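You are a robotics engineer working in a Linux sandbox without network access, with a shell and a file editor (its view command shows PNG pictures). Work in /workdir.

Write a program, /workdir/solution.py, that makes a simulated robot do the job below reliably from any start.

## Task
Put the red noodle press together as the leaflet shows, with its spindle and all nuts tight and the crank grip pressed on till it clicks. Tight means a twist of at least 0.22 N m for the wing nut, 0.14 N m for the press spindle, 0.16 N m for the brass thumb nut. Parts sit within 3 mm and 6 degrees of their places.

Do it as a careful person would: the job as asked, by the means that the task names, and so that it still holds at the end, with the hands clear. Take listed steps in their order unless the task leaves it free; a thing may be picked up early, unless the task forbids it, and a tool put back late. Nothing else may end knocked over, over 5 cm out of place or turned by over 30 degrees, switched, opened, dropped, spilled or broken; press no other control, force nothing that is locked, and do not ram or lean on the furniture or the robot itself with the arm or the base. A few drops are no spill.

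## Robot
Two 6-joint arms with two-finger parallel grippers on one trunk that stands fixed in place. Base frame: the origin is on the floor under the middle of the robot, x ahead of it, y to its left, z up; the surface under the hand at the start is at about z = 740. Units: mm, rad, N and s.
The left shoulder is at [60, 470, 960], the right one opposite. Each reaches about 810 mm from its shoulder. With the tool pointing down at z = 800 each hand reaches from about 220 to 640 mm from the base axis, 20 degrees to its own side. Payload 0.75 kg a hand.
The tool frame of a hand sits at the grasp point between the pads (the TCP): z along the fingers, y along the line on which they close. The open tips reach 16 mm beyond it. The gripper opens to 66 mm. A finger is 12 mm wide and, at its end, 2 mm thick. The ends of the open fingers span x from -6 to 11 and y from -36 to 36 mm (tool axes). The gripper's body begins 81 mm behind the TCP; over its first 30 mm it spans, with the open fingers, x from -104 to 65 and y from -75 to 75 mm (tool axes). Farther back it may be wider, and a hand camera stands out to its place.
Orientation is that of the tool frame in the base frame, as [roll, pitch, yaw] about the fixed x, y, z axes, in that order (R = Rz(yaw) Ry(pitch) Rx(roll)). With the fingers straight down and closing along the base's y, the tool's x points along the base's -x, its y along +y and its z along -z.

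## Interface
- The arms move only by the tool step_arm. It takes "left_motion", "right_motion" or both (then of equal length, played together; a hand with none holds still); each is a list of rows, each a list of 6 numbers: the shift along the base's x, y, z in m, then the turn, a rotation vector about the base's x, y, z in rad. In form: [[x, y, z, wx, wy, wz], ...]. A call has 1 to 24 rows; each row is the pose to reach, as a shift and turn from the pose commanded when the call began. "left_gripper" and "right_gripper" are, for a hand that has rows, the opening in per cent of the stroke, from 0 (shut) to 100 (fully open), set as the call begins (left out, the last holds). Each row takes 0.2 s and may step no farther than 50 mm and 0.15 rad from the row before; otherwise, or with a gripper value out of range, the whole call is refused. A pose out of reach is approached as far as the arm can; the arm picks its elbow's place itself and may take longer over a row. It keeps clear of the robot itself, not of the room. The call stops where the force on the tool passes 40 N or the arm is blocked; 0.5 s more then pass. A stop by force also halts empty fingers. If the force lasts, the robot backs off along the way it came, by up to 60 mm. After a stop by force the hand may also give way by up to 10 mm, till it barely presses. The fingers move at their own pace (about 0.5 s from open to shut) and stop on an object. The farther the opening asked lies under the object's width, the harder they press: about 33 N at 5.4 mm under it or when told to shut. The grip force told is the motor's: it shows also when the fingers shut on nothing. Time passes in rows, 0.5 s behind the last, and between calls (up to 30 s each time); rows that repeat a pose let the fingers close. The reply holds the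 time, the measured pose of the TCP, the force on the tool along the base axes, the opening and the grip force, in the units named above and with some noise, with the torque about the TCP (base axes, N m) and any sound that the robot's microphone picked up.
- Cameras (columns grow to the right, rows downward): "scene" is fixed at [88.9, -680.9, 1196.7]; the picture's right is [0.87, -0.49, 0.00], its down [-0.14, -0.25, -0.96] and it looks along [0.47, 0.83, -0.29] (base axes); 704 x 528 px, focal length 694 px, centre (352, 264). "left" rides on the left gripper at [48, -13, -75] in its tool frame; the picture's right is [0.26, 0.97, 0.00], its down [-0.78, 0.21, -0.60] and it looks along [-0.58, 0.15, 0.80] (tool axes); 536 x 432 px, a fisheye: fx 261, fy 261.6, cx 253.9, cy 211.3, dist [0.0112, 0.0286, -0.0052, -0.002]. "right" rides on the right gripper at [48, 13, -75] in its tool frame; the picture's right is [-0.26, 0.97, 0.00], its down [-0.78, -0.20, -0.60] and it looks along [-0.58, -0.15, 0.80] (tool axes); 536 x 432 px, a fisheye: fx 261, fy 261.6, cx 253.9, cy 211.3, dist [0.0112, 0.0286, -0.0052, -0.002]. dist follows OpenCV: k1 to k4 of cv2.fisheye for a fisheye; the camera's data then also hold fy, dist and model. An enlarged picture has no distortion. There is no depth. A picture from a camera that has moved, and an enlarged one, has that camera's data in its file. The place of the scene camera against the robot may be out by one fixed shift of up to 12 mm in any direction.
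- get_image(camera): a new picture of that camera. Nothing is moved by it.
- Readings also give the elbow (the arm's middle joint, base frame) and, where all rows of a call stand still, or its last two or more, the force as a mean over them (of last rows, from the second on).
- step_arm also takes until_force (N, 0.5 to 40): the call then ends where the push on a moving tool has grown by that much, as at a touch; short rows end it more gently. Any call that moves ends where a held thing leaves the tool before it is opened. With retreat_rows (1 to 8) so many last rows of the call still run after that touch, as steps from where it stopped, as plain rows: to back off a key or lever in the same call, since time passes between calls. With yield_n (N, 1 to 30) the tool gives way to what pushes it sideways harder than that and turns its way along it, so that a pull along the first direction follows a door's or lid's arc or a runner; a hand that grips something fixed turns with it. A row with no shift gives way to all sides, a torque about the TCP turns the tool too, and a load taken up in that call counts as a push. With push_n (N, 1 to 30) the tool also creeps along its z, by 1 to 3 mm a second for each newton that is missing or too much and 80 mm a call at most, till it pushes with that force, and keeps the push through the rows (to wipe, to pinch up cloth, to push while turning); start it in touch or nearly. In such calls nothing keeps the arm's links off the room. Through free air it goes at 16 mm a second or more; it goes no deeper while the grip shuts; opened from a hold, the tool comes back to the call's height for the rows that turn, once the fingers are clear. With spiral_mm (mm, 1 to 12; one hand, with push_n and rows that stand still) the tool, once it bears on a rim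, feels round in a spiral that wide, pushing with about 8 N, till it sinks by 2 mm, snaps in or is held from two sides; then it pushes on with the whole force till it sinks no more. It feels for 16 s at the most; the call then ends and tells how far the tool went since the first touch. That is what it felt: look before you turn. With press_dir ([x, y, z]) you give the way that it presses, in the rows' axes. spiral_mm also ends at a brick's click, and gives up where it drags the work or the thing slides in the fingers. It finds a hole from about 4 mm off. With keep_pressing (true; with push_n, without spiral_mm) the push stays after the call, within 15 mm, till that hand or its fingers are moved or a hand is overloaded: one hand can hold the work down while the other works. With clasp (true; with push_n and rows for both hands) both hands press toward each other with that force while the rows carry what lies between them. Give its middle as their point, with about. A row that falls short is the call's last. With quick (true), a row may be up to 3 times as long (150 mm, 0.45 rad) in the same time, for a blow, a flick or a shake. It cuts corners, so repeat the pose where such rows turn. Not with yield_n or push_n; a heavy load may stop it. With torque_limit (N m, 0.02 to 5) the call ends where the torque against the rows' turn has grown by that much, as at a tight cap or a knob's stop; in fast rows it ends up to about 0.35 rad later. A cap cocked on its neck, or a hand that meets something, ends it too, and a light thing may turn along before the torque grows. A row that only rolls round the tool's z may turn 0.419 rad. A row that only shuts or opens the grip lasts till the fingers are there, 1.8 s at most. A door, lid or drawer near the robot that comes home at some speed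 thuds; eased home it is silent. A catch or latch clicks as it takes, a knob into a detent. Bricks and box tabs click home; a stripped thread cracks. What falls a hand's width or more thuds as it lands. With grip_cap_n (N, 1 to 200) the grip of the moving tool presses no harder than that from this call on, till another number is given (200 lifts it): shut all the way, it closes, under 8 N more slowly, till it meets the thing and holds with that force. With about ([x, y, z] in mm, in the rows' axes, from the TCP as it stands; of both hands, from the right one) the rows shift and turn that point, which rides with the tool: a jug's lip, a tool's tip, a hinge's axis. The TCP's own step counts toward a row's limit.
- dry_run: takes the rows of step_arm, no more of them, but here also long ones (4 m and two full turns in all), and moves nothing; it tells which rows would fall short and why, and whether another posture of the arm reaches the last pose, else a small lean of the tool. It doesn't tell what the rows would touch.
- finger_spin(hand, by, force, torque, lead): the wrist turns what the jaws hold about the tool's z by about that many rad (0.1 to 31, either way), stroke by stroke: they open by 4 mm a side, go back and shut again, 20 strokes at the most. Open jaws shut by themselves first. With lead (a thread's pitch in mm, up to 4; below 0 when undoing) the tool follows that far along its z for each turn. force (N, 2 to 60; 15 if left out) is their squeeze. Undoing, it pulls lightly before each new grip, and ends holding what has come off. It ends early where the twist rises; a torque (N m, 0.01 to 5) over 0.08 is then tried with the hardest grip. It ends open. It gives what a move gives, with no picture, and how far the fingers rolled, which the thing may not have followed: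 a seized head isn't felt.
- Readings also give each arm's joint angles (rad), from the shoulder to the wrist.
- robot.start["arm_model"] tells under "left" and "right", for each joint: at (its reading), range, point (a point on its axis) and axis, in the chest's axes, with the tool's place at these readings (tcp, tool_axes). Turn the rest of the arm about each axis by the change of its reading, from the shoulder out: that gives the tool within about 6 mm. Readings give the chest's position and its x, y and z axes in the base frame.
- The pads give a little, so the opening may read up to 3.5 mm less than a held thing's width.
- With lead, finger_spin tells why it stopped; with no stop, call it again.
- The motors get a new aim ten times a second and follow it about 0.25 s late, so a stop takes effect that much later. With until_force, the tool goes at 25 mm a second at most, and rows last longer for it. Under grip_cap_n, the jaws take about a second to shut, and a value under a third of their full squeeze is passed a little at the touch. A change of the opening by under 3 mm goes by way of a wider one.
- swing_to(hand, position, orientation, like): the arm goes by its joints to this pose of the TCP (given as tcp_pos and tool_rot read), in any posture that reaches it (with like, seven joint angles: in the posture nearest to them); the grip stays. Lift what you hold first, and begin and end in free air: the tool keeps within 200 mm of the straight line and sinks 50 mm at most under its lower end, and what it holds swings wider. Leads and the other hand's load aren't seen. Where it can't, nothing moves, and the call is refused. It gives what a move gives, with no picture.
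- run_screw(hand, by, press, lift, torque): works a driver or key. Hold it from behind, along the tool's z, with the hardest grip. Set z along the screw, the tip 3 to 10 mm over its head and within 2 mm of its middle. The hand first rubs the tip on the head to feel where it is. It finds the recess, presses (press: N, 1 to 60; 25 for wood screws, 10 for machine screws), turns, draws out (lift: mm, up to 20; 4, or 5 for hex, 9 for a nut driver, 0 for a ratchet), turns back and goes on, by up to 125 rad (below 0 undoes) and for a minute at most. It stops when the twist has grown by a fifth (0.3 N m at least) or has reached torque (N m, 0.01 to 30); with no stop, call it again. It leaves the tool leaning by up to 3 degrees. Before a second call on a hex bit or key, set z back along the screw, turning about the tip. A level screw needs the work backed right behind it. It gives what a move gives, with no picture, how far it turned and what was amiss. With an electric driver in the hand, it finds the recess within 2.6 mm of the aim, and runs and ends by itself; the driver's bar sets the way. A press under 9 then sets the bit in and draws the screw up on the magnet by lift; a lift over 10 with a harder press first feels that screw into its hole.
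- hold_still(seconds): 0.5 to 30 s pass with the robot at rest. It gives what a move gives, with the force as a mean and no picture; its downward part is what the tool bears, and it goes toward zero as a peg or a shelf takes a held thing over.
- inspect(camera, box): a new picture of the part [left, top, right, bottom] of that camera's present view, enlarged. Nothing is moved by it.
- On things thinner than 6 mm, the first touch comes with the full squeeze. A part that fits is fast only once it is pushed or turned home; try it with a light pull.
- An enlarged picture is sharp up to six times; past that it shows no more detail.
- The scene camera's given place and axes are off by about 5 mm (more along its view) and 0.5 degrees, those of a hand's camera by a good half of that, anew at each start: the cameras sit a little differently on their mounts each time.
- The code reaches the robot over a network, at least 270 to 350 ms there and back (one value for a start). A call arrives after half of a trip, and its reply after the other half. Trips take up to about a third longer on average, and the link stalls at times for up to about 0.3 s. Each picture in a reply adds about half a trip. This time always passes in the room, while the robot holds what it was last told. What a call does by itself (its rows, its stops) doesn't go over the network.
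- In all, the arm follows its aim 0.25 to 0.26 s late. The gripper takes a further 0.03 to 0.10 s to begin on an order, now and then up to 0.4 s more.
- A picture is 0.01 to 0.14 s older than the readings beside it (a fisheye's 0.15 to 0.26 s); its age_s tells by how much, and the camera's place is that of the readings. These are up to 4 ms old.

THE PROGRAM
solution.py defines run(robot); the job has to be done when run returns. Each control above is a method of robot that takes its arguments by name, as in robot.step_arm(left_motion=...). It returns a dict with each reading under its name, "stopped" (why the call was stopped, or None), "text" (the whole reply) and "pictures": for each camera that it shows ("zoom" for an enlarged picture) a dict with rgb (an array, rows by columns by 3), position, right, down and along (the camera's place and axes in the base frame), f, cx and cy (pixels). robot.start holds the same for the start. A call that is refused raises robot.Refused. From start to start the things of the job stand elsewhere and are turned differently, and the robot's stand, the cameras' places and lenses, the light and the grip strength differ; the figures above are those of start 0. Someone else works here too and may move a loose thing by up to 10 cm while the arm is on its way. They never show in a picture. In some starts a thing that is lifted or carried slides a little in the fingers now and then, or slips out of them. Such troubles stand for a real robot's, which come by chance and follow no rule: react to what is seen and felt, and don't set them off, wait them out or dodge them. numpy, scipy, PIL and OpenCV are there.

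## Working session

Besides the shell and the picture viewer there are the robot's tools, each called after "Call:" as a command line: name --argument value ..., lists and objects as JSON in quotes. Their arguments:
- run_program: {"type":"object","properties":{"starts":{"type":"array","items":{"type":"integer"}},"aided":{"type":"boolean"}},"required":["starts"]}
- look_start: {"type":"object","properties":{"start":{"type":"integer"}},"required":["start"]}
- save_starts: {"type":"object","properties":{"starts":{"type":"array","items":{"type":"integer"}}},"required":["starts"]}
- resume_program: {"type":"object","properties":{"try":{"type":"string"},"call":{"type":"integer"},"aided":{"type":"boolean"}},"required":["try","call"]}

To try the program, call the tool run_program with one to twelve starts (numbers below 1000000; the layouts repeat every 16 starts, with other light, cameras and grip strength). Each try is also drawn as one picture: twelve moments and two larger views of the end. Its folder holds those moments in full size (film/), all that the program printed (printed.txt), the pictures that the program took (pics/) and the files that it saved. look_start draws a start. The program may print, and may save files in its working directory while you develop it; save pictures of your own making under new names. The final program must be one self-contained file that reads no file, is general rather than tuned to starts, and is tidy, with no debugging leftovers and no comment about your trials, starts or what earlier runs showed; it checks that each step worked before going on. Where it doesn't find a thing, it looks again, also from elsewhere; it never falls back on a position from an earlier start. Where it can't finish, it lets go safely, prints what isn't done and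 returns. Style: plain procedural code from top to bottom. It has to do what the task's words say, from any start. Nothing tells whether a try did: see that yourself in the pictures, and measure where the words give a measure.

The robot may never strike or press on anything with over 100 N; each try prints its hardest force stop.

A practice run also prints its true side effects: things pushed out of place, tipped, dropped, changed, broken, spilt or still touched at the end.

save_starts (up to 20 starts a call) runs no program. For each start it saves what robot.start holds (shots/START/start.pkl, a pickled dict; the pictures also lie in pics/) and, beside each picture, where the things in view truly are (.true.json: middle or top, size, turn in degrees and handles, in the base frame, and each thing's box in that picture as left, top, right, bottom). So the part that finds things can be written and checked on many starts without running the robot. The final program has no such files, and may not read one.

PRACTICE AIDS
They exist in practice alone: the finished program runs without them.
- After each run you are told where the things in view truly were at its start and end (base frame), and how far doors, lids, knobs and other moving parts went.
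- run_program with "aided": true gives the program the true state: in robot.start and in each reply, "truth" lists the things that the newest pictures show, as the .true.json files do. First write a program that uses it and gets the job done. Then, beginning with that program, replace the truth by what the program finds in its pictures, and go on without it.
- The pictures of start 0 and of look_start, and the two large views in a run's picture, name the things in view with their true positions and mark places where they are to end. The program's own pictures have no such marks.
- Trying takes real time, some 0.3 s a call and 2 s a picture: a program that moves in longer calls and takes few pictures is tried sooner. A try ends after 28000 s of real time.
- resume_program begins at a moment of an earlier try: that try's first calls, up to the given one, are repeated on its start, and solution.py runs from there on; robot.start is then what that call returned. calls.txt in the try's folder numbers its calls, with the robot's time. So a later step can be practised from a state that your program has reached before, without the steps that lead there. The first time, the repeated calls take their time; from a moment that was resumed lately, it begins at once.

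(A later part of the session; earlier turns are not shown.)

```bash
cd /workdir; cat src/l_rake.py src/m_job.py; cat devsrc/harness.py devsrc/full.py; cat build.sh
```

```text
# ---------------------------------------------------------------- making room
# Behind the stand the fingers don't reach the table, but the spindle, held as a stick, does.

# Where the stick can be set into a part to drag it, and the room it has there; other parts are pushed.
HOOKS = {"ring": ([(0, 0, 1.5)], 16), "sieve": ([(0, 0, 7)], 26),
         "wheel": ([(18.6 * a, 18.6 * b, 1.5) for a, b in SQUARE], 7)}
PUSH_GAP = 8.0
RAKE_WAYS = turning(2, AZIMUTHS[::3] + 5 * DEG)[:, :3, 0]
# The stick's tip goes ahead, so that it tips nothing over; it may also lean aside, at a cost.
LEANS = np.array([(8, 0, 0), (8, 20, 0.4), (8, -20, 0.4), (24, 0, 0.5), (22, 22, 0.8), (22, -22, 0.8)])
STICK_LEANS = np.array([[frame(turn=(ahead * np.cross(way, UP) + aside * way) * DEG) for ahead, aside, _ in LEANS]
                        for way in RAKE_WAYS])


def without(job, *names):
    return {**job, "things": {name: pose for name, pose in job["things"].items() if name not in names}}


def in_its_turn(job, name):
    """The job with just those loose things on the table that will be there when this part is due."""
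    things = {"spindle": shifted(job["things"]["block"], 4 * UP), **job["things"]}
    return without({**job, "things": things}, *PARTS[len(job["fitted"]):PARTS.index(name)])


def taking_cost(job, name):
    kind, pose, job = kind_of(name), job["things"][name], in_its_turn(job, name)
    return min(table_costs(job, arm, name, pose, pinch, TILTS if standing(pose) else ANY_TILTS).min()
               for pinch in [main_pinch(kind)] + PINCHES.get(kind, []) for arm in job["arms"].values())


def handy(job, name):
    """Whether a hand can take the part up from the table with some room to spare."""
    return taking_cost(job, name) < 3.2


def openness(job, name, spot):
    """From how many sides a hand could take the part up at this spot."""
    (middle, _, opening, _), job = GRIPS[kind_of(name)], in_its_turn(job, name)
    grips = shifted(grip_pose(middle * UP, AZIMUTHS[:, None], TILTS[4:7]), spot * (1, 1, 0) + TABLE * UP)
    costs = [way_costs(job, arm, [grips, drawn_back(grips)], opening, bodies_of(job, [name])) for arm in job["arms"].values()]
    return np.interp(np.min(costs, 2), (1.2, 2.5), (1, 0)).sum(1).max()


def stick_starts(kind, pose):
    """Where the stick's tip may come down (choice, way, 3), and how far it goes before the part moves."""
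    if kind in HOOKS:
        return carry(pose, HOOKS[kind][0])[:, None] + 0 * RAKE_WAYS, HOOKS[kind][1]
    middle = carry(pose, middle_of(SHAPES[kind])) * (1, 1, 0) + (TABLE + 1.5) * UP
    rim = rim_of(kind, pose) - middle
    behind = np.where(abs(np.cross(RAKE_WAYS[:, None], rim)[..., 2]) < 12, -RAKE_WAYS @ rim.T, 0).max(1)
    return (middle - (behind[:, None] + 5 + PUSH_GAP) * RAKE_WAYS)[None], PUSH_GAP


def rake_strokes(job, arm, name, pose, held, run):
    """(cost, the part's shift, the tool's poses) for each way in which this hand can rake the part so far."""
    kind, others = kind_of(name), bodies_of(job, [name, "spindle"])
    shifts, (starts, gap), rim = RAKE_WAYS * run, stick_starts(kind, pose), rim_of(kind, pose)
    rims = rim + np.multiply.outer((0, 0.5, 1), shifts)[:, :, None]
    x, y, _ = np.moveaxis(carry(inverse(job["things"]["stand"]), rims), -1, 0)
    room = np.minimum.reduce([distance_to(others, rims, 20.0), 170 - x, x + 285, 290 - abs(y)]).min(-1)
    ends, rise = starts + shifts + gap * RAKE_WAYS, (rim[:, 2].max() - TABLE + 14) * UP
    tips = np.stack([starts + rise, starts, ends, ends + rise - 4 * RAKE_WAYS])[..., None, None, :]
    sticks = tips[1:3] + np.arange(5, 100, 10)[:, None] * STICK_LEANS[:, :, None, :3, 2]
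    free = (distance_to(others, sticks, 11.0).min((0, -1)) > 10) & (room.min(0) > min(room[0, 0] - 0.5, 5))[:, None]
    turns = turning(2, np.arctan2(*(pose[:3, 3] - arm["shoulder"])[1::-1]) + np.arange(-6, 7) * 10 * DEG)
    poses = shifted(STICK_LEANS[:, :, None] @ turns @ turning(2, -yaw_of(inverse(held))) @ inverse(held), tips + UP)
    costs = np.where(free, LEANS[:, 2], np.inf)[..., None] + np.zeros(len(turns))
    costs += way_costs(job, arm, list(poses), GRIPS["spindle"][1], others + [(SHAPES[kind], pose)], costs)
    best = [np.unravel_index(costs[:, way].argmin(), costs[:, way].shape) for way in range(len(shifts))]
    return [(costs[choice, way, lean, side] + 3 / max(room[2, way], 2), shifts[way], poses[:, choice, way, lean, side])
            for way, (choice, lean, side) in enumerate(best) if np.isfinite(costs[choice, way, lean, side])]


def stick_moves(job):
    """For each hand that can, the move that takes the spindle from its block with the flattest grip, and back."""
    pose, pinch, moves = levelled(job["things"]["spindle"], 0 * UP), main_pinch("spindle"), {}
    for hand, arm in job["arms"].items():
        for tilt, costs in zip(TILTS, table_costs(job, arm, "spindle", pose, pinch).T):
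            if costs.min() < 1.5:
                moves[hand] = {"name": "spindle", "arm": arm, "pinch": pinch, "pose": pose, "final": False,
                               "grip": grip_pose(pinch[0], AZIMUTHS[costs.argmin()], tilt)}
    return moves


def plan_rake(job, name, moves, busy=None):
    """Search for the cheapest series of strokes to an open place; returns the first one's move, with its poses."""
    start, seen, sides, best = job["things"][name], set(), {}, {"cost": np.inf}
    longest = 48 if kind_of(name) in HOOKS else 21 + GRIPS[kind_of(name)][1] / 2
    queue = [(3.0 * (hand != busy), 0 * UP, hand, None) for hand in moves]
    while queue and len(seen) < 250:
        cost, shift, hand, first = queue.pop(np.argmin([entry[0] for entry in queue]))
        cell = tuple(np.rint(shift[:2] / 14))
        if cost >= best["cost"] or (cell, hand) in seen:
            continue
        seen.add((cell, hand))
        if cell not in sides:
            sides[cell] = openness(job, name, start[:3, 3] + shift)
        if first and sides[cell] > sides[0, 0] + 0.5:
            best = cheapest([best, {**first, "cost": cost + 0.4 * max(6 - sides[cell], 0) ** 2}])
        if sides[cell] < 6 or not first:
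            queue += [(cost + 3, shift, other, first) for other in moves if other != hand]
            queue += [(cost + toll, shift + step, hand, first or {**moves[hand], "stroke": poses, "shift": step})
                      for run in (longest, 0.6 * longest, 0.35 * longest)[:1 if first else 3] for toll, step, poses in rake_strokes(
                          job, moves[hand]["arm"], name, shifted(start, shift), inverse(moves[hand]["grip"]), run)]
    return best


def follow(job, arm, name, shift):
    """Find the raked part anew, which should have gone by this shift."""
    expected, views, side = shifted(job["things"][name], shift), [], np.sign(arm["shoulder"][1])
    x, y = expected[:2, 3]
    for elevation, swing in ((0.95, -0.5), (0.8, -0.8), (1.1, 0.0)):
        job["things"][name] = expected
        view = view_from(job, arm, np.array([x, y, TABLE]), 240, elevation, side * swing, spread=0.4)
        views += [view] if view else []
        del job["things"][name]
        search(job, [name], views, table_grid(x - 70, x + 70, y - 70, y + 70, 4.0), len(views) > 1)
        if name in job["things"]:
            return
    raise Setback("the %s isn't seen where it was raked" % kind_of(name))


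def rake(job, name, move):
    """Take the spindle and drag or push the part with it, for as long as this hand is the best for it."""
    arm, moves, shift = move["arm"], stick_moves(job), 0 * UP
    take(job, move)
    for _ in range(10):
        follow(job, arm, name, shift)
        if taking_cost(job, name) < (3.2 if openness(job, name, job["things"][name][:3, 3]) > 4 else 1.1):
            break
        plan = plan_rake(job, name, moves, arm["hand"])
        if plan.get("arm") is not arm:
            break
        travel(job, arm, plan["stroke"][0])
        look_at_load(job, arm)
        tip, shift = arm["load"][1][:3, 3], plan["shift"]
        slip = carry(plan["stroke"][1], inverse(move["grip"])[:3, 3]) - carry(plan["stroke"][1], tip)
        _, start, end, above = shifted(plan["stroke"], slip)
        glide(job, arm, shifted(start, 5 * UP), 6.0)
        settle(job, arm, start, 1.2, tip, 3)
        go(job, arm, np.r_[straight(arm, start, end, 5.0), straight(arm, end, above, 8.0)])


def ready(job, name):
    """Whether the part is handy and, if it is the next one, has a good way to its seat."""
    return handy(job, name) and (name != PARTS[len(job["fitted"])] or plan_move(job, name)["cost"] < 10)


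def raking_move(job, name):
    if name == "spindle" or "spindle" in job["fitted"] or "spindle" not in job["things"] or handy(job, name):
        return cheapest([])
    return plan_rake(job, name, stick_moves(job))


def aside_move(job, name):
    """The cheapest move that puts a part down in a free place, upright."""
    kind, pose = kind_of(name), job["things"][name]
    return cheapest([best_move(job, name, pose, stop, pinch, TILTS if standing(pose) else ANY_TILTS, table_turns(kind))
                     for stop in free_places(job, name)[:12] for pinch in [main_pinch(kind)] + PINCHES.get(kind, [])])


def make_room(job, name):
    """Take up a neighbour that is in the part's way, or rake the part out; False if neither would help."""
    if "spindle" in job["things"] and "spindle" not in job["fitted"] and not standing(job["things"]["spindle"]):
        best = aside_move(job, "spindle")
    else:
        best = raking_move(job, name)
    spots = np.array([job["things"][name][:3, 3]] + [job["things"]["stand"][:3, 3]] * (name == "sieve"))
    for other in PARTS[len(job["fitted"]):]:
        if other in job["things"] and other not in (name, "spindle") and length(spots - job["things"][other][:3, 3]).min() < 170:
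            trial = without(job, other)
            cost = 3 + (0 if ready(trial, name) else raking_move(trial, name)["cost"])
            if cost < best["cost"]:
                move = aside_move(job, other)
                best = {**move, "cost": cost} if np.isfinite(move["cost"]) else best
    if "stroke" in best:
        rake(job, name, best)
    elif np.isfinite(best["cost"]):
        take(job, best)
    return np.isfinite(best["cost"])


# ---------------------------------------------------------------- the job

def carrier(job):
    return next((arm for arm in job["arms"].values() if arm["load"]), None)


def near_seat(job, name):
    gap = (job["things"].get(name, np.eye(4)) - seat_of(job, name))[:3, 3]
    return length(gap[:2]) < 12 and -15 < gap[2] < SEATS[name][2] + 25


def take_next(job, name):
    """Take up the part, or whatever has to be moved first; the spindle rakes for later parts before it is fitted."""
    for other in [name] + list(PARTS[-3:]) * (name == "spindle"):
        job["move"] = {"name": other}
        if other not in job["things"]:
            raise Setback("the %s isn't found" % kind_of(other))
        if job["cleared"].count(other) < 6 and not ready(job, other) and make_room(job, other):
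            job["cleared"].append(other)
            return
    job["move"], move = {"name": name}, plan_move(job, name)
    if np.isinf(move["cost"]):
        raise Setback("no grip can bring the %s to its seat" % kind_of(name))
    take(job, move)


def bring(job, name):
    """Take the part up, by way of a handier place if need be; returns the arm and the pose to give it."""
    for _ in range(12):
        if not carrier(job):
            take_next(job, name)
        if job["move"]["final"]:
            return carrier(job), job["move"]["pose"]
        put_down(job, carrier(job), job["move"]["pose"])
    raise Setback("the %s can't be brought into a good grip" % kind_of(name))


def add_part(job, name):
    """Do what is left to do for this part, and check that it sits as it should."""
    kind = kind_of(name)
    if not (near_seat(job, name) and (kind in THREADS or seated(job, name))):
        arm, seat = bring(job, name)
        job["heard"] = ""
        goal = slide_in(job, arm, seat) if name == "sieve" else fit_part(job, arm, seat)
        if name == "crank grip":
            press_on(job, arm, goal)
        if kind in THREADS:
            start_thread(job, arm, goal)
        else:
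            let_go(job, arm)
    if kind in THREADS:
        screw_down(job, job["last arm"], name)
    if not sight_seated(job, job["last arm"], name):
        raise Setback("the %s isn't seen in its seat" % kind)
    if not seated(job, name):
        raise Setback("the %s isn't home" % kind)
    pose, seat, play = job["things"][name], seat_of(job, name)[:3, 3], 1.9 if name == "barrel" else 0.6
    job["things"][name] = upright(*(seat + np.clip(pose[:3, 3] - seat, -play, play) * (1, 1, 0)), yaw_of(pose))


def back_off(job, arm):
    if clearance(job, arm, joints_now(arm), arm["opening"], bodies_of(job), arm["load"]) < 10:
        draw_back(job, arm)


def look_at_seat(job, name):
    """Look from two sides whether the part is on the press."""
    spot = job["things"][name][:3, 3]
    for arm in (job["last arm"], other_arm(job, job["last arm"])):
        pose = viewpoint(job, arm, spot, 170, job["chance"].uniform(0.35, 0.65), job["chance"].uniform(-0.4, 0.4))
        if pose is not None:
            travel(job, arm, pose, STROKE)
            if sight_seated(job, arm, name):
                return True
    return False


def recover(job, repeated):
    """After a setback, free the hands and make sure where the part is that they dealt with."""
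    name, arm = job["move"]["name"], carrier(job)
    if arm and holding(arm):
        back_off(job, arm)
        if repeated:
            job["move"].update(pose=spare_place(job, arm), final=False)
        return
    if arm:
        job["things"][name], arm["load"] = tool_now(arm) @ arm["load"][1], None
    for arm in job["arms"].values():
        if arm["opening"] < min(GRIPS[kind_of(name)][1] + 7, 60):
            drive(job, arm, [], min(stroke_opening(kind_of(name)), STROKE), wait=1)
        back_off(job, arm)
    if name != PARTS[len(job["fitted"])] or not near_seat(job, name):
        find_again(job, name)
    elif not look_at_seat(job, name):
        left = job["things"][name]
        find_again(job, name)
        job["things"].setdefault(name, left)


def assemble(job):
    survey(job)
    for name in PARTS[len(job["fitted"]):]:
        for attempt in range(9):
            try:
                if attempt:
                    recover(job, attempt % 3 == 2)
                add_part(job, name)
                break
            except Setback as setback:
                print("%s: %s" % (name, setback))
        else:
            return
        job["fitted"].append(name)


def clear_hands(job):
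    """Set down whatever is still held and take both hands away."""
    for arm in sorted(job["arms"].values(), key=lambda arm: arm is not carrier(job)):
        for _ in range(3):
            try:
                if arm["load"] and holding(arm):
                    put_down(job, arm, spare_place(job, arm))
                drive(job, arm, [], max(arm["opening"], 45), wait=1)
                back_off(job, arm)
                park(job, arm)
                break
            except Setback as setback:
                print(setback)


def run(robot):
    job = start_job(robot)
    try:
        assemble(job)
    except Setback as setback:
        print(setback)
    clear_hands(job)
    left = [name for name in PARTS if name not in job["fitted"]]
    print("Not done: " + ", ".join(left) if left else "The noodle press is put together.")


# ================================================================ DEV HARNESS
import pickle, time, traceback, os
np.set_printoptions(suppress=True, linewidth=220, precision=2)
DEV = {"calls": 0, "views": [], "clock": 0, "shots": 0, "truth": None, "readings": [], "overlay": True}
def log(*a):
    with open("log.txt", "a") as f: print("%4d %6.1f" % (DEV["calls"], DEV["clock"]), *a, file=f)
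class Tap:
    def __init__(self, robot): self.robot, self.start, self.Refused = robot, robot.start, robot.Refused
    def __getattr__(self, name):
        def call(**k):
            DEV["calls"] += 1
            r = getattr(self.robot, name)(**k)
            DEV["clock"] = r.get("clock", DEV["clock"])
            if r.get("truth"): DEV["truth"] = r["truth"]
            if name not in ("inspect", "get_image", "dry_run"):
                DEV["readings"].append((DEV["calls"], name, k, {a: b for a, b in r.items() if a not in ("pictures", "truth")}))
                if r.get("stopped"): log("STOPPED", r["stopped"])
                for key in r:
                    if "sound" in key or "hear" in key: log("SOUND", key, r[key])
            return r
        return call
def overlay(view, bodies, others=(), label="", before=None):
    im = np.ascontiguousarray((255 * (view["rgb"][:, :, ::-1] / 255.) ** 0.8).astype(np.uint8))
    s = 1.5
    im = cv2.resize(im, None, fx=s, fy=s, interpolation=cv2.INTER_CUBIC)
    for bs, col, n in ((before, (0, 0, 255), 150), (bodies, (0, 255, 0), 350)):
        if bs:
            P, T = visible_edges(view, bs, others, count=n)
            for u in (project(view, P) + 0.5) * s - 0.5: cv2.circle(im, tuple(int(round(a * 4)) for a in u), 3, col, -1, cv2.LINE_AA, 2)
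    cv2.putText(im, "%d %s" % (view.get("call", 0), label), (5, 22), 0, 0.7, (255, 255, 0), 2)
    os.makedirs("fits", exist_ok=True)
    DEV["shots"] += 1
    cv2.imwrite("fits/%04d_%03d.jpg" % (view.get("call", 0), DEV["shots"] % 1000), im, [1, 85])
_prepare = prepare
def prepare(picture):
    view = _prepare(picture); view["call"] = DEV["calls"]; DEV["views"].append(view)
    for old in DEV["views"][:-1]:
        pass
    return view
def slim(view): return {k: v for k, v in view.items() if k not in ("rgb", "tone") and not isinstance(k, tuple)}
_locate = locate
def locate(view, bodies, pivot, freedom, others=(), *a, **k):
    result = _locate(view, bodies, pivot, freedom, others, *a, **k)
    if DEV["overlay"]:
        m = result[0]
        overlay(view, [(b, m @ p) for b, p in bodies], others, "%.2f %s %s" % (result[1], (carry(m, pivot) - pivot).round(1), (rotation_vector(m) * 1000).round()), bodies)
    return result
def dump(job, name):
    DEV["views"][:] = [slim(v) for v in DEV["views"]]
    state = {k: v for k, v in job.items() if k not in ("robot", "views")}
    pickle.dump({"job": state, "calls": DEV["calls"]}, open("job_%s.pkl" % name, "wb"))
    pickle.dump({"views": DEV["views"], "readings": DEV["readings"]}, open("trace.pkl", "wb"))
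    log("== saved", name, "at call", DEV["calls"])
def restore(robot, path):
    saved = pickle.load(open(path, "rb"))
    job = saved["job"]; job["robot"] = robot; DEV["calls"] = saved["calls"]
    job.setdefault("chance", np.random.default_rng(0)); job.setdefault("cleared", [])
    return job
def guarded(main):
    def run(robot):
        DEV["truth"] = robot.start.get("truth")
        try: main(Tap(robot))
        except Exception:
            log(traceback.format_exc()); _print(traceback.format_exc()[-100:])
        pickle.dump({"views": [slim(v) for v in DEV["views"]], "readings": DEV["readings"]}, open("trace.pkl", "wb"))
    return run

def spy(name, show):
    inner = globals()[name]
    def outer(*a, **k):
        result = inner(*a, **k)
        try: log(" ", name, show(result, *a, **k))
        except Exception as e: log("spy error", name, repr(e))
        return result
    globals()[name] = outer
def r1(x): return np.round(np.asarray(x, float), 1).tolist()
def pose6(p): return "%s %s" % (r1(p[:3, 3]), r1(rotation_vector(p) / DEG))
spy("settle", lambda r, job, arm, pose, within, *a: "miss %.2f/%.1f F%s" % (r, within, r1(arm["force"])))
spy("lower", lambda r, job, arm, goal, a, b: "%.1f>%.1f behind %.1f side %s F%s" % (a, b, r, r1((tool_now(arm) @ arm["load"][1] - goal @ arm["load"][1])[:2, 3]), r1(arm["force"])))
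spy("feel_round", lambda r, job, arm, goal, a, b: "r%.1f behind %.1f side %s F%s" % (b, r, r1((tool_now(arm) @ arm["load"][1] - goal @ arm["load"][1])[:2, 3]), r1(arm["force"])))
spy("set_grip", lambda r, job, arm, o: "%s -> %s" % (o, arm["opening"]))
spy("sight_seated", lambda r, job, arm, name: "%s %s %s lean %.1f yaw %.1f %s" % (name, r, r1((job["things"][name] - seat_of(job, name))[:3, 3]), lean_of(job["things"][name]) / DEG, yaw_of(inverse(seat_of(job, name)) @ job["things"][name]) / DEG, truth_now(job, kind_of(name))))
_take = take
def take(job, r):
    log("TAKE %s cost %.1f %s z%s at %s to %s %s" % (r["name"], r["cost"], r["arm"]["hand"], r1((job["things"][r["name"]] @ r["grip"])[:3, 2]), pose6(job["things"][r["name"]]), pose6(r["pose"]), r["final"]))
    return _take(job, r)
spy("follow", lambda r, job, arm, name, shift: "%s shift %s now %s cost %.1f" % (name, r1(shift), pose6(job["things"][name]), taking_cost(job, name)))
spy("find_again", lambda r, job, name: "%s %s" % (name, pose6(job["things"][name]) if name in job["things"] else None))
_locate2 = locate
def locate(view, bodies, pivot, *a, **k):
    import sys
    r = _locate2(view, bodies, pivot, *a, **k)
    log("    fit in", sys._getframe(1).f_code.co_name, "%.2f" % r[1], r1(carry(r[0], pivot) - pivot), r1(rotation_vector(r[0]) / DEG), "sd", r1(np.sqrt(np.diag(r[2]))[:3]))
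    return r
def show_truth(word):
    for t in DEV["truth"] or []:
        if word in t["name"]: log("    TRUTH", t["name"], t["centre"], t["yaw"], t["tilt"], t["foot_top_z"])
def truth_now(job, word):
    if DEV["truth"] is None: return ""
    job["robot"].get_image(camera="scene")
    return [(t["foot_top_z"][0], t["yaw"], t["tilt"]) for t in DEV["truth"] if word in t["name"] and t["centre"][2] > 850]
spy("turn", lambda r, job, arm, kind, start, axis, angle, *a: "%.0f F%s Mz%.2f w%.1f dz%.1f %s" % (angle / DEG, r1(arm["force"]), arm["moment"][2], arm["opening"], (tool_now(arm) - r)[2, 3], truth_now(job, kind) if DEV.get("turns") and angle > 0.2 else ""))
spy("sight_on_thread", lambda r, job, arm, name, pose: "%s yaw %.0f" % (r1((r - seat_of(job, name))[:3, 3]), yaw_of(r) / DEG))
spy("stroke_ranges", lambda r, *a: {k: r1(np.array(v) / DEG) for k, v in r.items()})
_add_part = add_part
def add_part(job, name):
    _add_part(job, name)
    job["fitted"].append(name); dump(job, name.replace(" ", "")); job["fitted"].pop()
def go_on(robot, job):
    g = globals(); g["start_job"] = lambda robot: job; g["survey"] = lambda job: None
    _run(robot)
_run = run
_print = print
def print(*a, **k):
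    if k: return _print(*a, **k)
    log("PRINT", *a)
    if "Not done" in str(a[0])[:8] or "The noodle" in str(a[0]): return _print(str(a[0])[:40])
    DEV.setdefault("said", []).append(str(a[0]).split(":")[0])
    if DEV["said"].count(DEV["said"][-1]) >= DEV.get("patience", 5) or DEV["clock"] > 2900: raise RuntimeError("gave up: " + str(a[0])[:60])
_examine = examine
def examine(views, kind, pose, screens):
    r = _examine(views, kind, pose, screens)
    if r[0] > 0.38 and DEV.get("examine") == kind: log("    examine %s %.2f %s %s" % (kind, r[0], pose6(r[1]), "" if standing(r[1]) else "LYING"))
    return r
_find_again = find_again
def find_again(job, name):
    DEV["examine"] = kind_of(name)
    try: return _find_again(job, name)
    finally: DEV["examine"] = None
_survey = survey
def survey(job):
    _survey(job)
    log({k: r1(np.r_[p[:2, 3], yaw_of(p) / DEG]) for k, p in job["things"].items()})
    dump(job, "survey")
def main(robot):
    t = time.process_time(); _run(robot); log("END cpu", time.process_time() - t)
run = guarded(main)
#!/bin/bash
# ./build.sh            -> final solution.py
# ./build.sh devmain.py -> solution.py with the logging harness and that main
cd /workdir
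if [ -z "$1" ]; then cat src/[a-y]_*.py > solution.py; else cat src/[a-y]_*.py devsrc/harness.py "$1" > solution.py; fi
python3 -c "import ast;ast.parse(open('solution.py').read())" && wc -l solution.py
```

```bash
cd /workdir; cat bench.py dev.py dry.py edit.py summ.sh devsrc/drop.py; ls runs/026_start73 runs/025_start48 | head -60
```

```text
"survey benchmark: true quality vs best phantom per kind"
import os; os.environ['OMP_NUM_THREADS']='1'; os.environ['OPENBLAS_NUM_THREADS']='1'
import dev
from dev import *
from multiprocessing import Pool
cv2.setNumThreads(1)
def one(run):
    s=int(run.split('start')[1]); job=load_job(run,'survey'); job['misses']=[]
    V=run_views(run,0,28); fing=[int(l.split()[0]) for l in open(run+'/log.txt') if 'sight_fingers' in l]
    if run>'runs/026': fing=[4,18]
    views=[place_view(job['arms'][V[c]['hand']],V[c]) for c in sorted(V) if c not in fing]
    T=true_job(s)['things']; stand=job['things']['stand']; G=stand@inverse(T['stand'])
    job['things']={'stand':stand}; out={}; t0=time.process_time()
    ex=dev.examine
    for kind in SEARCH_ORDER[:-1]:
        names=[n for n in T if kind_of(n)==kind]; res=[]
        def spy(*a): r=ex(*a); res.append(r); return r
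        dev.examine=spy; dev.search(job,names,views,work_area(job)); dev.examine=ex
        true=[max([q for q,p in res if length((p-G@T[n])[:2,3])<10],default=0) for n in names]
        false=max([q for q,p in res if min(length((p-G@T[n])[:2,3]) for n in names)>=16],default=0)
        for n in names: job['things'][n]=G@T[n]
        out[kind]=(min(true),false)
    return s,out,time.process_time()-t0
if __name__=='__main__':
    runs=sorted(r for p in (sys.argv[1:] or ['022','025','026']) for r in glob.glob('runs/%s_*'%p))
    with Pool(os.cpu_count()) as pool: R=pool.map(one,runs)
    print('   ',*['%-9s'%k[:8] for k in SEARCH_ORDER[:-1]])
    for s,o,t in R: print('%3d'%s,*['%3d/%3d%s '%(100*a,100*b,'!' if a<0.5 or b>0.42 else ' ') for a,b in o.values()],'%.0fs'%t)
import pickle,glob,json,sys,time
for f in sorted(glob.glob('/workdir/src/[a-y]_*.py')): exec(compile(open(f).read(),f,'exec'))
np.set_printoptions(suppress=True,linewidth=200,precision=2)
def draw(view,bodies,others=(),im=None,col=(0,255,0),scale=2,gamma=0.8):
    if im is None: im=cv2.resize((255*(view['rgb'][:,:,::-1]/255.)**gamma).astype(np.uint8),None,fx=scale,fy=scale,interpolation=cv2.INTER_CUBIC)
    if bodies:
        P,T=visible_edges(view,bodies,others,count=700)
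        for u in (project(view,P)+0.5)*scale-0.5: cv2.circle(im,tuple(int(round(a*4)) for a in u),3,col,-1,cv2.LINE_AA,2)
    return im
def sheet(ims,cols,path='/tmp/a.png',width=1600):
    h=max(i.shape[0] for i in ims); w=max(i.shape[1] for i in ims); W=np.zeros((h*((len(ims)+cols-1)//cols),w*cols,3),np.uint8)
    for k,i in enumerate(ims): W[k//cols*h:k//cols*h+i.shape[0],k%cols*w:k%cols*w+i.shape[1]]=i
    if W.shape[1]>width: W=cv2.resize(W,None,fx=width/W.shape[1],fy=width/W.shape[1],interpolation=cv2.INTER_AREA)
    cv2.imwrite(path,W)
def loadpic(p):
    c=json.load(open(p[:-4]+'.json')); c={k:(np.array(v) if isinstance(v,list) else v) for k,v in c.items()}; c['rgb']=cv2.imread(p)[:,:,::-1].copy(); return prepare(c)
def load_views(run):
    t=pickle.load(open(run+'/trace.pkl','rb')); files=[f for f in sorted(glob.glob(run+'/pics/*.png'),key=lambda f:int(f.split('/')[-1].split('_')[0])) if '/000_' not in f]
    vs=[v for v in t['views'] if v['call']>0 and not (abs(v['f']-694)<25 and 'hand' not in v and v['cx']==352)]
    assert len(vs)==len(files),(len(vs),len(files))
    out=[]
    for v,f in zip(vs,files):
        v=dict(v); v['rgb']=cv2.imread(f)[:,:,::-1].copy(); v['tone']=cv2.GaussianBlur(v['rgb'].astype(np.float32)+25,(0,0),0.9); v['file']=f; out.append(v)
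    return out
def load_job(run,name): return pickle.load(open(run+'/job_%s.pkl'%name,'rb'))['job']
def truth_of(start):
    T={}
    for f in glob.glob('/workdir/shots/%d/pics/*.true.json'%(start%16)):
        for t in json.load(open(f))['things']: T[(t['name'],tuple(t['centre']))]=t
    out={}
    for t in T.values():
        k=[k for k in ('sieve','noodle die','ring','barrel','piston','cross head','wing nut','spindle','wheel','thumb nut','crank grip','tub') if k in t['name']]
        if not k: continue
        k=k[0].replace('noodle ',''); out.setdefault(k,[]).append(t)
    return out
def true_job(start):
    job=load_job('/workdir/runs/008_start17','cal'); tr=truth_of(start); T=job['things']={}
    for arm in job['arms'].values(): arm['offsets']=np.zeros(6)
    sp=tr['spindle'][0]['centre']; T['stand']=upright(sp[0]+60.5,sp[1]+195.2,TABLE); T['block']=upright(sp[0],sp[1],TABLE)
    for k,l in tr.items():
        for i,t in enumerate(l):
            if k=='tub': continue
            yaw=(t['yaw']+(90 if k in('sieve','cross head') else 0))*DEG
            T[k+(' %d'%(i+1) if k=='wing nut' else '')]=upright(*t['centre'][:2],TABLE+4*(k=='spindle'),yaw)@frame((26.5*(k=='sieve'),0,0))
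    for i,(x,y) in enumerate([(x,y) for x in(-180,-85,10) for y in (-304,-392)]): T['tub %d'%i]=T['stand']@frame((x,y,0))
    job['headroom']=40
    return job
def run_views(run,lo=0,hi=10**9):
    "views of a (resumed) run, by call number"
    t=pickle.load(open(run+'/trace.pkl','rb')); out={}
    files=[f for f in sorted(glob.glob(run+'/pics/*.json'),key=lambda f:int(f.split('/')[-1].split('_')[0])) if '/000_' not in f and 'scene' not in f and 'true' not in f]
    meta=[json.load(open(f)) for f in files]; k=0
    for v in [v for v in t['views'] if v['call']>0 and 'hand' in v]:
        while not (abs(meta[k]['f']-v['f'])<0.2 and abs(meta[k]['cx']-v['cx'])<0.2 and length(np.array(meta[k]['position'])-v['position'])<0.3): k+=1
        f=files[k][:-5]+'.png'; k+=1
        if lo<=v['call']<=hi:
            v=dict(v); v['rgb']=cv2.imread(f)[:,:,::-1].copy(); v['tone']=cv2.GaussianBlur(v['rgb'].astype(np.float32)+25,(0,0),0.9); v['file']=f; out[v['call']]=v
    return out
def refine(make,params,items,steps,rounds=2,free=(1,1,1,0.01,0.01,0.05),pivot=(0,0,0)):
    "items: [view,pose,screens]; coordinate search on the shape's numbers"
    def score(p,keep=False):
        body=make(**p); tot=[]
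        for it in items:
            m,s,_=fit(it[0],[(body,it[1])],carry(it[1],pivot),np.diag(free),it[2],(8,4,3)); tot.append(s)
            if keep: it[1]=m@it[1]
        return np.mean(tot) if not keep else np.round(tot,2)
    print('start',score(params,True))
    for r in range(rounds):
        for k,st in steps.items():
            c=[(score({**params,k:params[k]+d*st/(1+r)}),params[k]+d*st/(1+r)) for d in (-2,-1,0,1,2)]
            params[k]=round(max(c)[1],2); score(params,True)
        print(params,score(params,True),flush=True)
    return make(**params)
exec(open('/workdir/dev.py').read())
NOTE=[]
def drive(job, arm, path, opening=None, wait=0, since=None, push=0.0, **o):
    path, job["last arm"] = np.reshape(path, (-1, 6)), arm
    if len(path):
        if not in_range(path).all(): NOTE.append('RANGE(%s)'%sys._getframe(2).f_code.co_name)
        if path[:,2].min()<0.62: NOTE.append('ELB')
        arm["read"] = path[-1] - arm["offsets"]
    if opening is not None: arm["opening"] = opening or DRY["width"]
    return {"stopped": None}
DRY={"width":0}
def photograph(*a,**k): return {}
def sight_part(job, arm, name): return True
def holding(*a): return True
def sight_load(*a): pass
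def aim_load(job, arm, seat): return seat @ inverse(arm["load"][1])
def lower(job, arm, goal, start, end): drive(job, arm, joints_for(arm, shifted(goal, max(end,0) * UP))); return 0
def press_on(job, arm, goal): job["heard"]="snap"
def sight_seated(job, arm, name):
    p=seat_of(job,name); job["things"][name]=upright(*p[:3,3],yaw_of(job["things"][name]) if name!="spindle" else rng.uniform(0,6)); return True
def screw_down(job, arm, name):
    kind=kind_of(name); R=stroke_ranges(job,name); NOTE.append('/'.join('%s%.0f'%(h[0],r[2]/DEG) for h,r in R.items()))
    for h,r in R.items():
        DRY["width"]=GRIPS[kind][1]; change_hands(job,arm,job["arms"][h],kind,turning_grip(kind,job["things"][name][:3,3],r[1],r[0])); arm=job["arms"][h]
    draw_back(job, arm)
_take=take
def take(job, move):
    name=move["name"]; DRY["width"]=move["pinch"][1]; p=job["things"][name]@move["grip"]; z=p[:3,2]
    NOTE.append('[%.1f]'%table_costs(job,move['arm'],name,job['things'][name],move['pinch'],ANY_TILTS).min()+(name[:2]+'@')*(name!=DRY['name'])+'%s%.0f/%.0f%s:%.1f'%(move['arm']['hand'][0],np.arctan2(z[1],z[0])/DEG,np.arccos(-z[2])/DEG,'f'*int(p[2,0]>0.05),move['cost'])); _take(job, move)
def follow(job, arm, name, shift):
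    job["things"][name] = shifted(job["things"][name], shift); side=np.sign(arm["shoulder"][1]); spot=job["things"][name][:3,3]
    pose=viewpoint(job, arm, spot * (1, 1, 0) + TABLE * UP, 240, 0.95, -0.5*side)
    NOTE.append('%s(%.0f,%.0f)%s'%(name[:2],spot[0],spot[1],'NOVIEW'*(pose is None)))
    if pose is not None: travel(job,arm,pose)
def dry_job(s,seed=0):
    global rng
    rng=np.random.default_rng(seed*100+s); job=true_job(s); job.update(fitted=[],cleared=[],heard="",chance=np.random.default_rng(0))
    if seed:
        shift=np.r_[rng.normal(0,4,2),0]
        for k in job["things"]: job["things"][k]=shifted(job["things"][k],shift+(k not in("spindle","block"))*np.r_[rng.normal(0,1,2),0])
    for arm in job["arms"].values():
        arm["offsets"]=rng.normal(0,1,6)*(.02,.02,.02,.05,.03,.03)*(seed>0); arm["read"]=joints_for(arm,rest_pose(arm))-arm["offsets"]; arm["opening"]=66; job["last arm"]=arm
    return job
if __name__=="__main__" and len(sys.argv)>1:
  for arg in sys.argv[1:]:
    s,seed=(list(map(int,arg.split('.')))+[0])[:2]; job=dry_job(s,seed); t=time.time(); txt=''
    for name in PARTS:
        NOTE.clear(); DRY["name"]=name; t1=time.time()
        try: add_part(job,name)
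        except Setback as e:
            NOTE.append('FAIL '+str(e)[:18]); job['things'][name]=seat_of(job,name)
            for arm in job["arms"].values(): arm["load"]=None; arm["read"]=joints_for(arm,rest_pose(arm))-arm["offsets"]
        job['fitted'].append(name); line=' |'+name[:2]+name[-1]+' '+' '.join(dict.fromkeys(NOTE))
        import os
        if os.environ.get('ALL') or 'FAIL' in line or 'RANGE' in line or '@' in line or '(' in line or time.time()-t1>20: txt+=line+('(%.0fs)'%(time.time()-t1))*(time.time()-t1>20)
    print(arg,'%.0fs'%(time.time()-t),txt,flush=True)
def sub(path, old, new):
    path='/workdir/'+path; s=open(path).read(); assert s.count(old)==1,(path,old,s.count(old)); open(path,'w').write(s.replace(old,new))
def cut(path, a, b, new):
    path='/workdir/'+path; s=open(path).read(); i=s.index(a); j=s.index(b,i+1) if b else len(s); open(path,'w').write(s[:i]+new+s[j:])
#!/bin/bash
# ./summ.sh 025  -> one block per start: setbacks, stops, last saved part
for d in /workdir/runs/$1_*; do echo "## $(basename $d) last: $(grep '== saved' $d/log.txt | tail -1 | awk '{print $5,$8,$2}') $(grep END $d/log.txt | cut -c1-26)"; grep -E "PRINT|STOPPED|Error" $d/log.txt | sed 's/stopped in row//; s/; the commanded.*//' | cut -c1-${2:-130} | head -${3:-9}; done
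def tip_over(job, name):
    move = aside_move(job, name)
    if not handy(job, name) or not np.isfinite(move["cost"]):
        log("SKIP", name); return False
    take(job, move)
    arm = carrier(job); goal = move["pose"] @ inverse(arm["load"][1])
    travel(job, arm, shifted(goal, 45 * UP))
    tool = tool_now(arm); best = None
    for axis, angle in [(1, 62), (1, -62), (1, 50), (1, -50), (0, 50), (0, -50), (1, 40), (1, -40)]:
        ax = tool[:3, 1] if axis else np.cross(tool[:3, 1], UP)
        p = about(tool[:3, 3], turn=ax * angle * DEG) @ tool
        path = straight(arm, tool, p, 10.0)
        if in_range(path).all() and clearance(job, arm, path, 66, bodies_of(job), arm["load"]).min() > 5:
            best = path; break
    if best is None:
        log("NO TILT", name); put_down(job, arm, move["pose"]); return False
    go(job, arm, best)
    log("DROP", name, axis, angle)
    drive(job, arm, [], 66, wait=6)
    return True
def true_state(job, kind):
    job["robot"].get_image(camera="scene"); a = [t for t in DEV["truth"] or [] if kind in t["name"]]
    for h in HANDS:
        job["robot"].get_image(camera=h); a += [t for t in DEV["truth"] or [] if kind in t["name"]]
    log("TRUE", kind, sorted(set(str((t["centre"], t["yaw"], t["tilt"])) for t in a)))
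def main(robot):
    job = start_job(robot); survey(job); dump(job, "survey")
    for name in ("barrel", "piston", "crank grip", "wing nut 1", "thumb nut"):
        kind = kind_of(name)
        try:
            if not tip_over(job, name): continue
            true_state(job, kind)
            dump(job, "dropped" + name.replace(" ", ""))
            for attempt in range(3):
                try:
                    job["move"] = {"name": name} if not carrier(job) else job["move"]
                    recover(job, False)
                    dump(job, "found%d" % attempt + name.replace(" ", ""))
                    if name not in job["things"]: raise Setback("not found")
                    if not standing(job["things"][name]):
                        move = aside_move(job, name)
                        if not np.isfinite(move["cost"]): log("NO MOVE", name); break
                        take(job, move); put_down(job, carrier(job), move["pose"])
                        true_state(job, kind); log("THOUGHT", pose6(job["things"][name]))
                    break
                except Setback as e:
                    log("SETBACK", name, e)
            if carrier(job): clear_hands(job)
        except Setback as e:
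            log("SETBACK outer", name, e); clear_hands(job)
    clear_hands(job)
    log("END")
run = guarded(main)
runs/025_start48:
calls.txt
film
film.png
fits
job_barrel.pkl
job_crankgrip.pkl
job_crosshead.pkl
job_die.pkl
job_piston.pkl
job_ring.pkl
job_sieve.pkl
job_spindle.pkl
job_survey.pkl
job_thumbnut.pkl
job_wheel.pkl
job_wingnut1.pkl
job_wingnut2.pkl
log.txt
pics
printed.txt
solution.py
trace.pkl

runs/026_start73:
calls.txt
film
film.png
fits
job_droppedbarrel.pkl
job_droppedcrankgrip.pkl
job_droppedpiston.pkl
job_droppedthumbnut.pkl
job_droppedwingnut1.pkl
job_found0barrel.pkl
job_found0crankgrip.pkl
job_found0piston.pkl
job_found0thumbnut.pkl
job_found0wingnut1.pkl
job_survey.pkl
log.txt
pics
printed.txt
solution.py
trace.pkl
```

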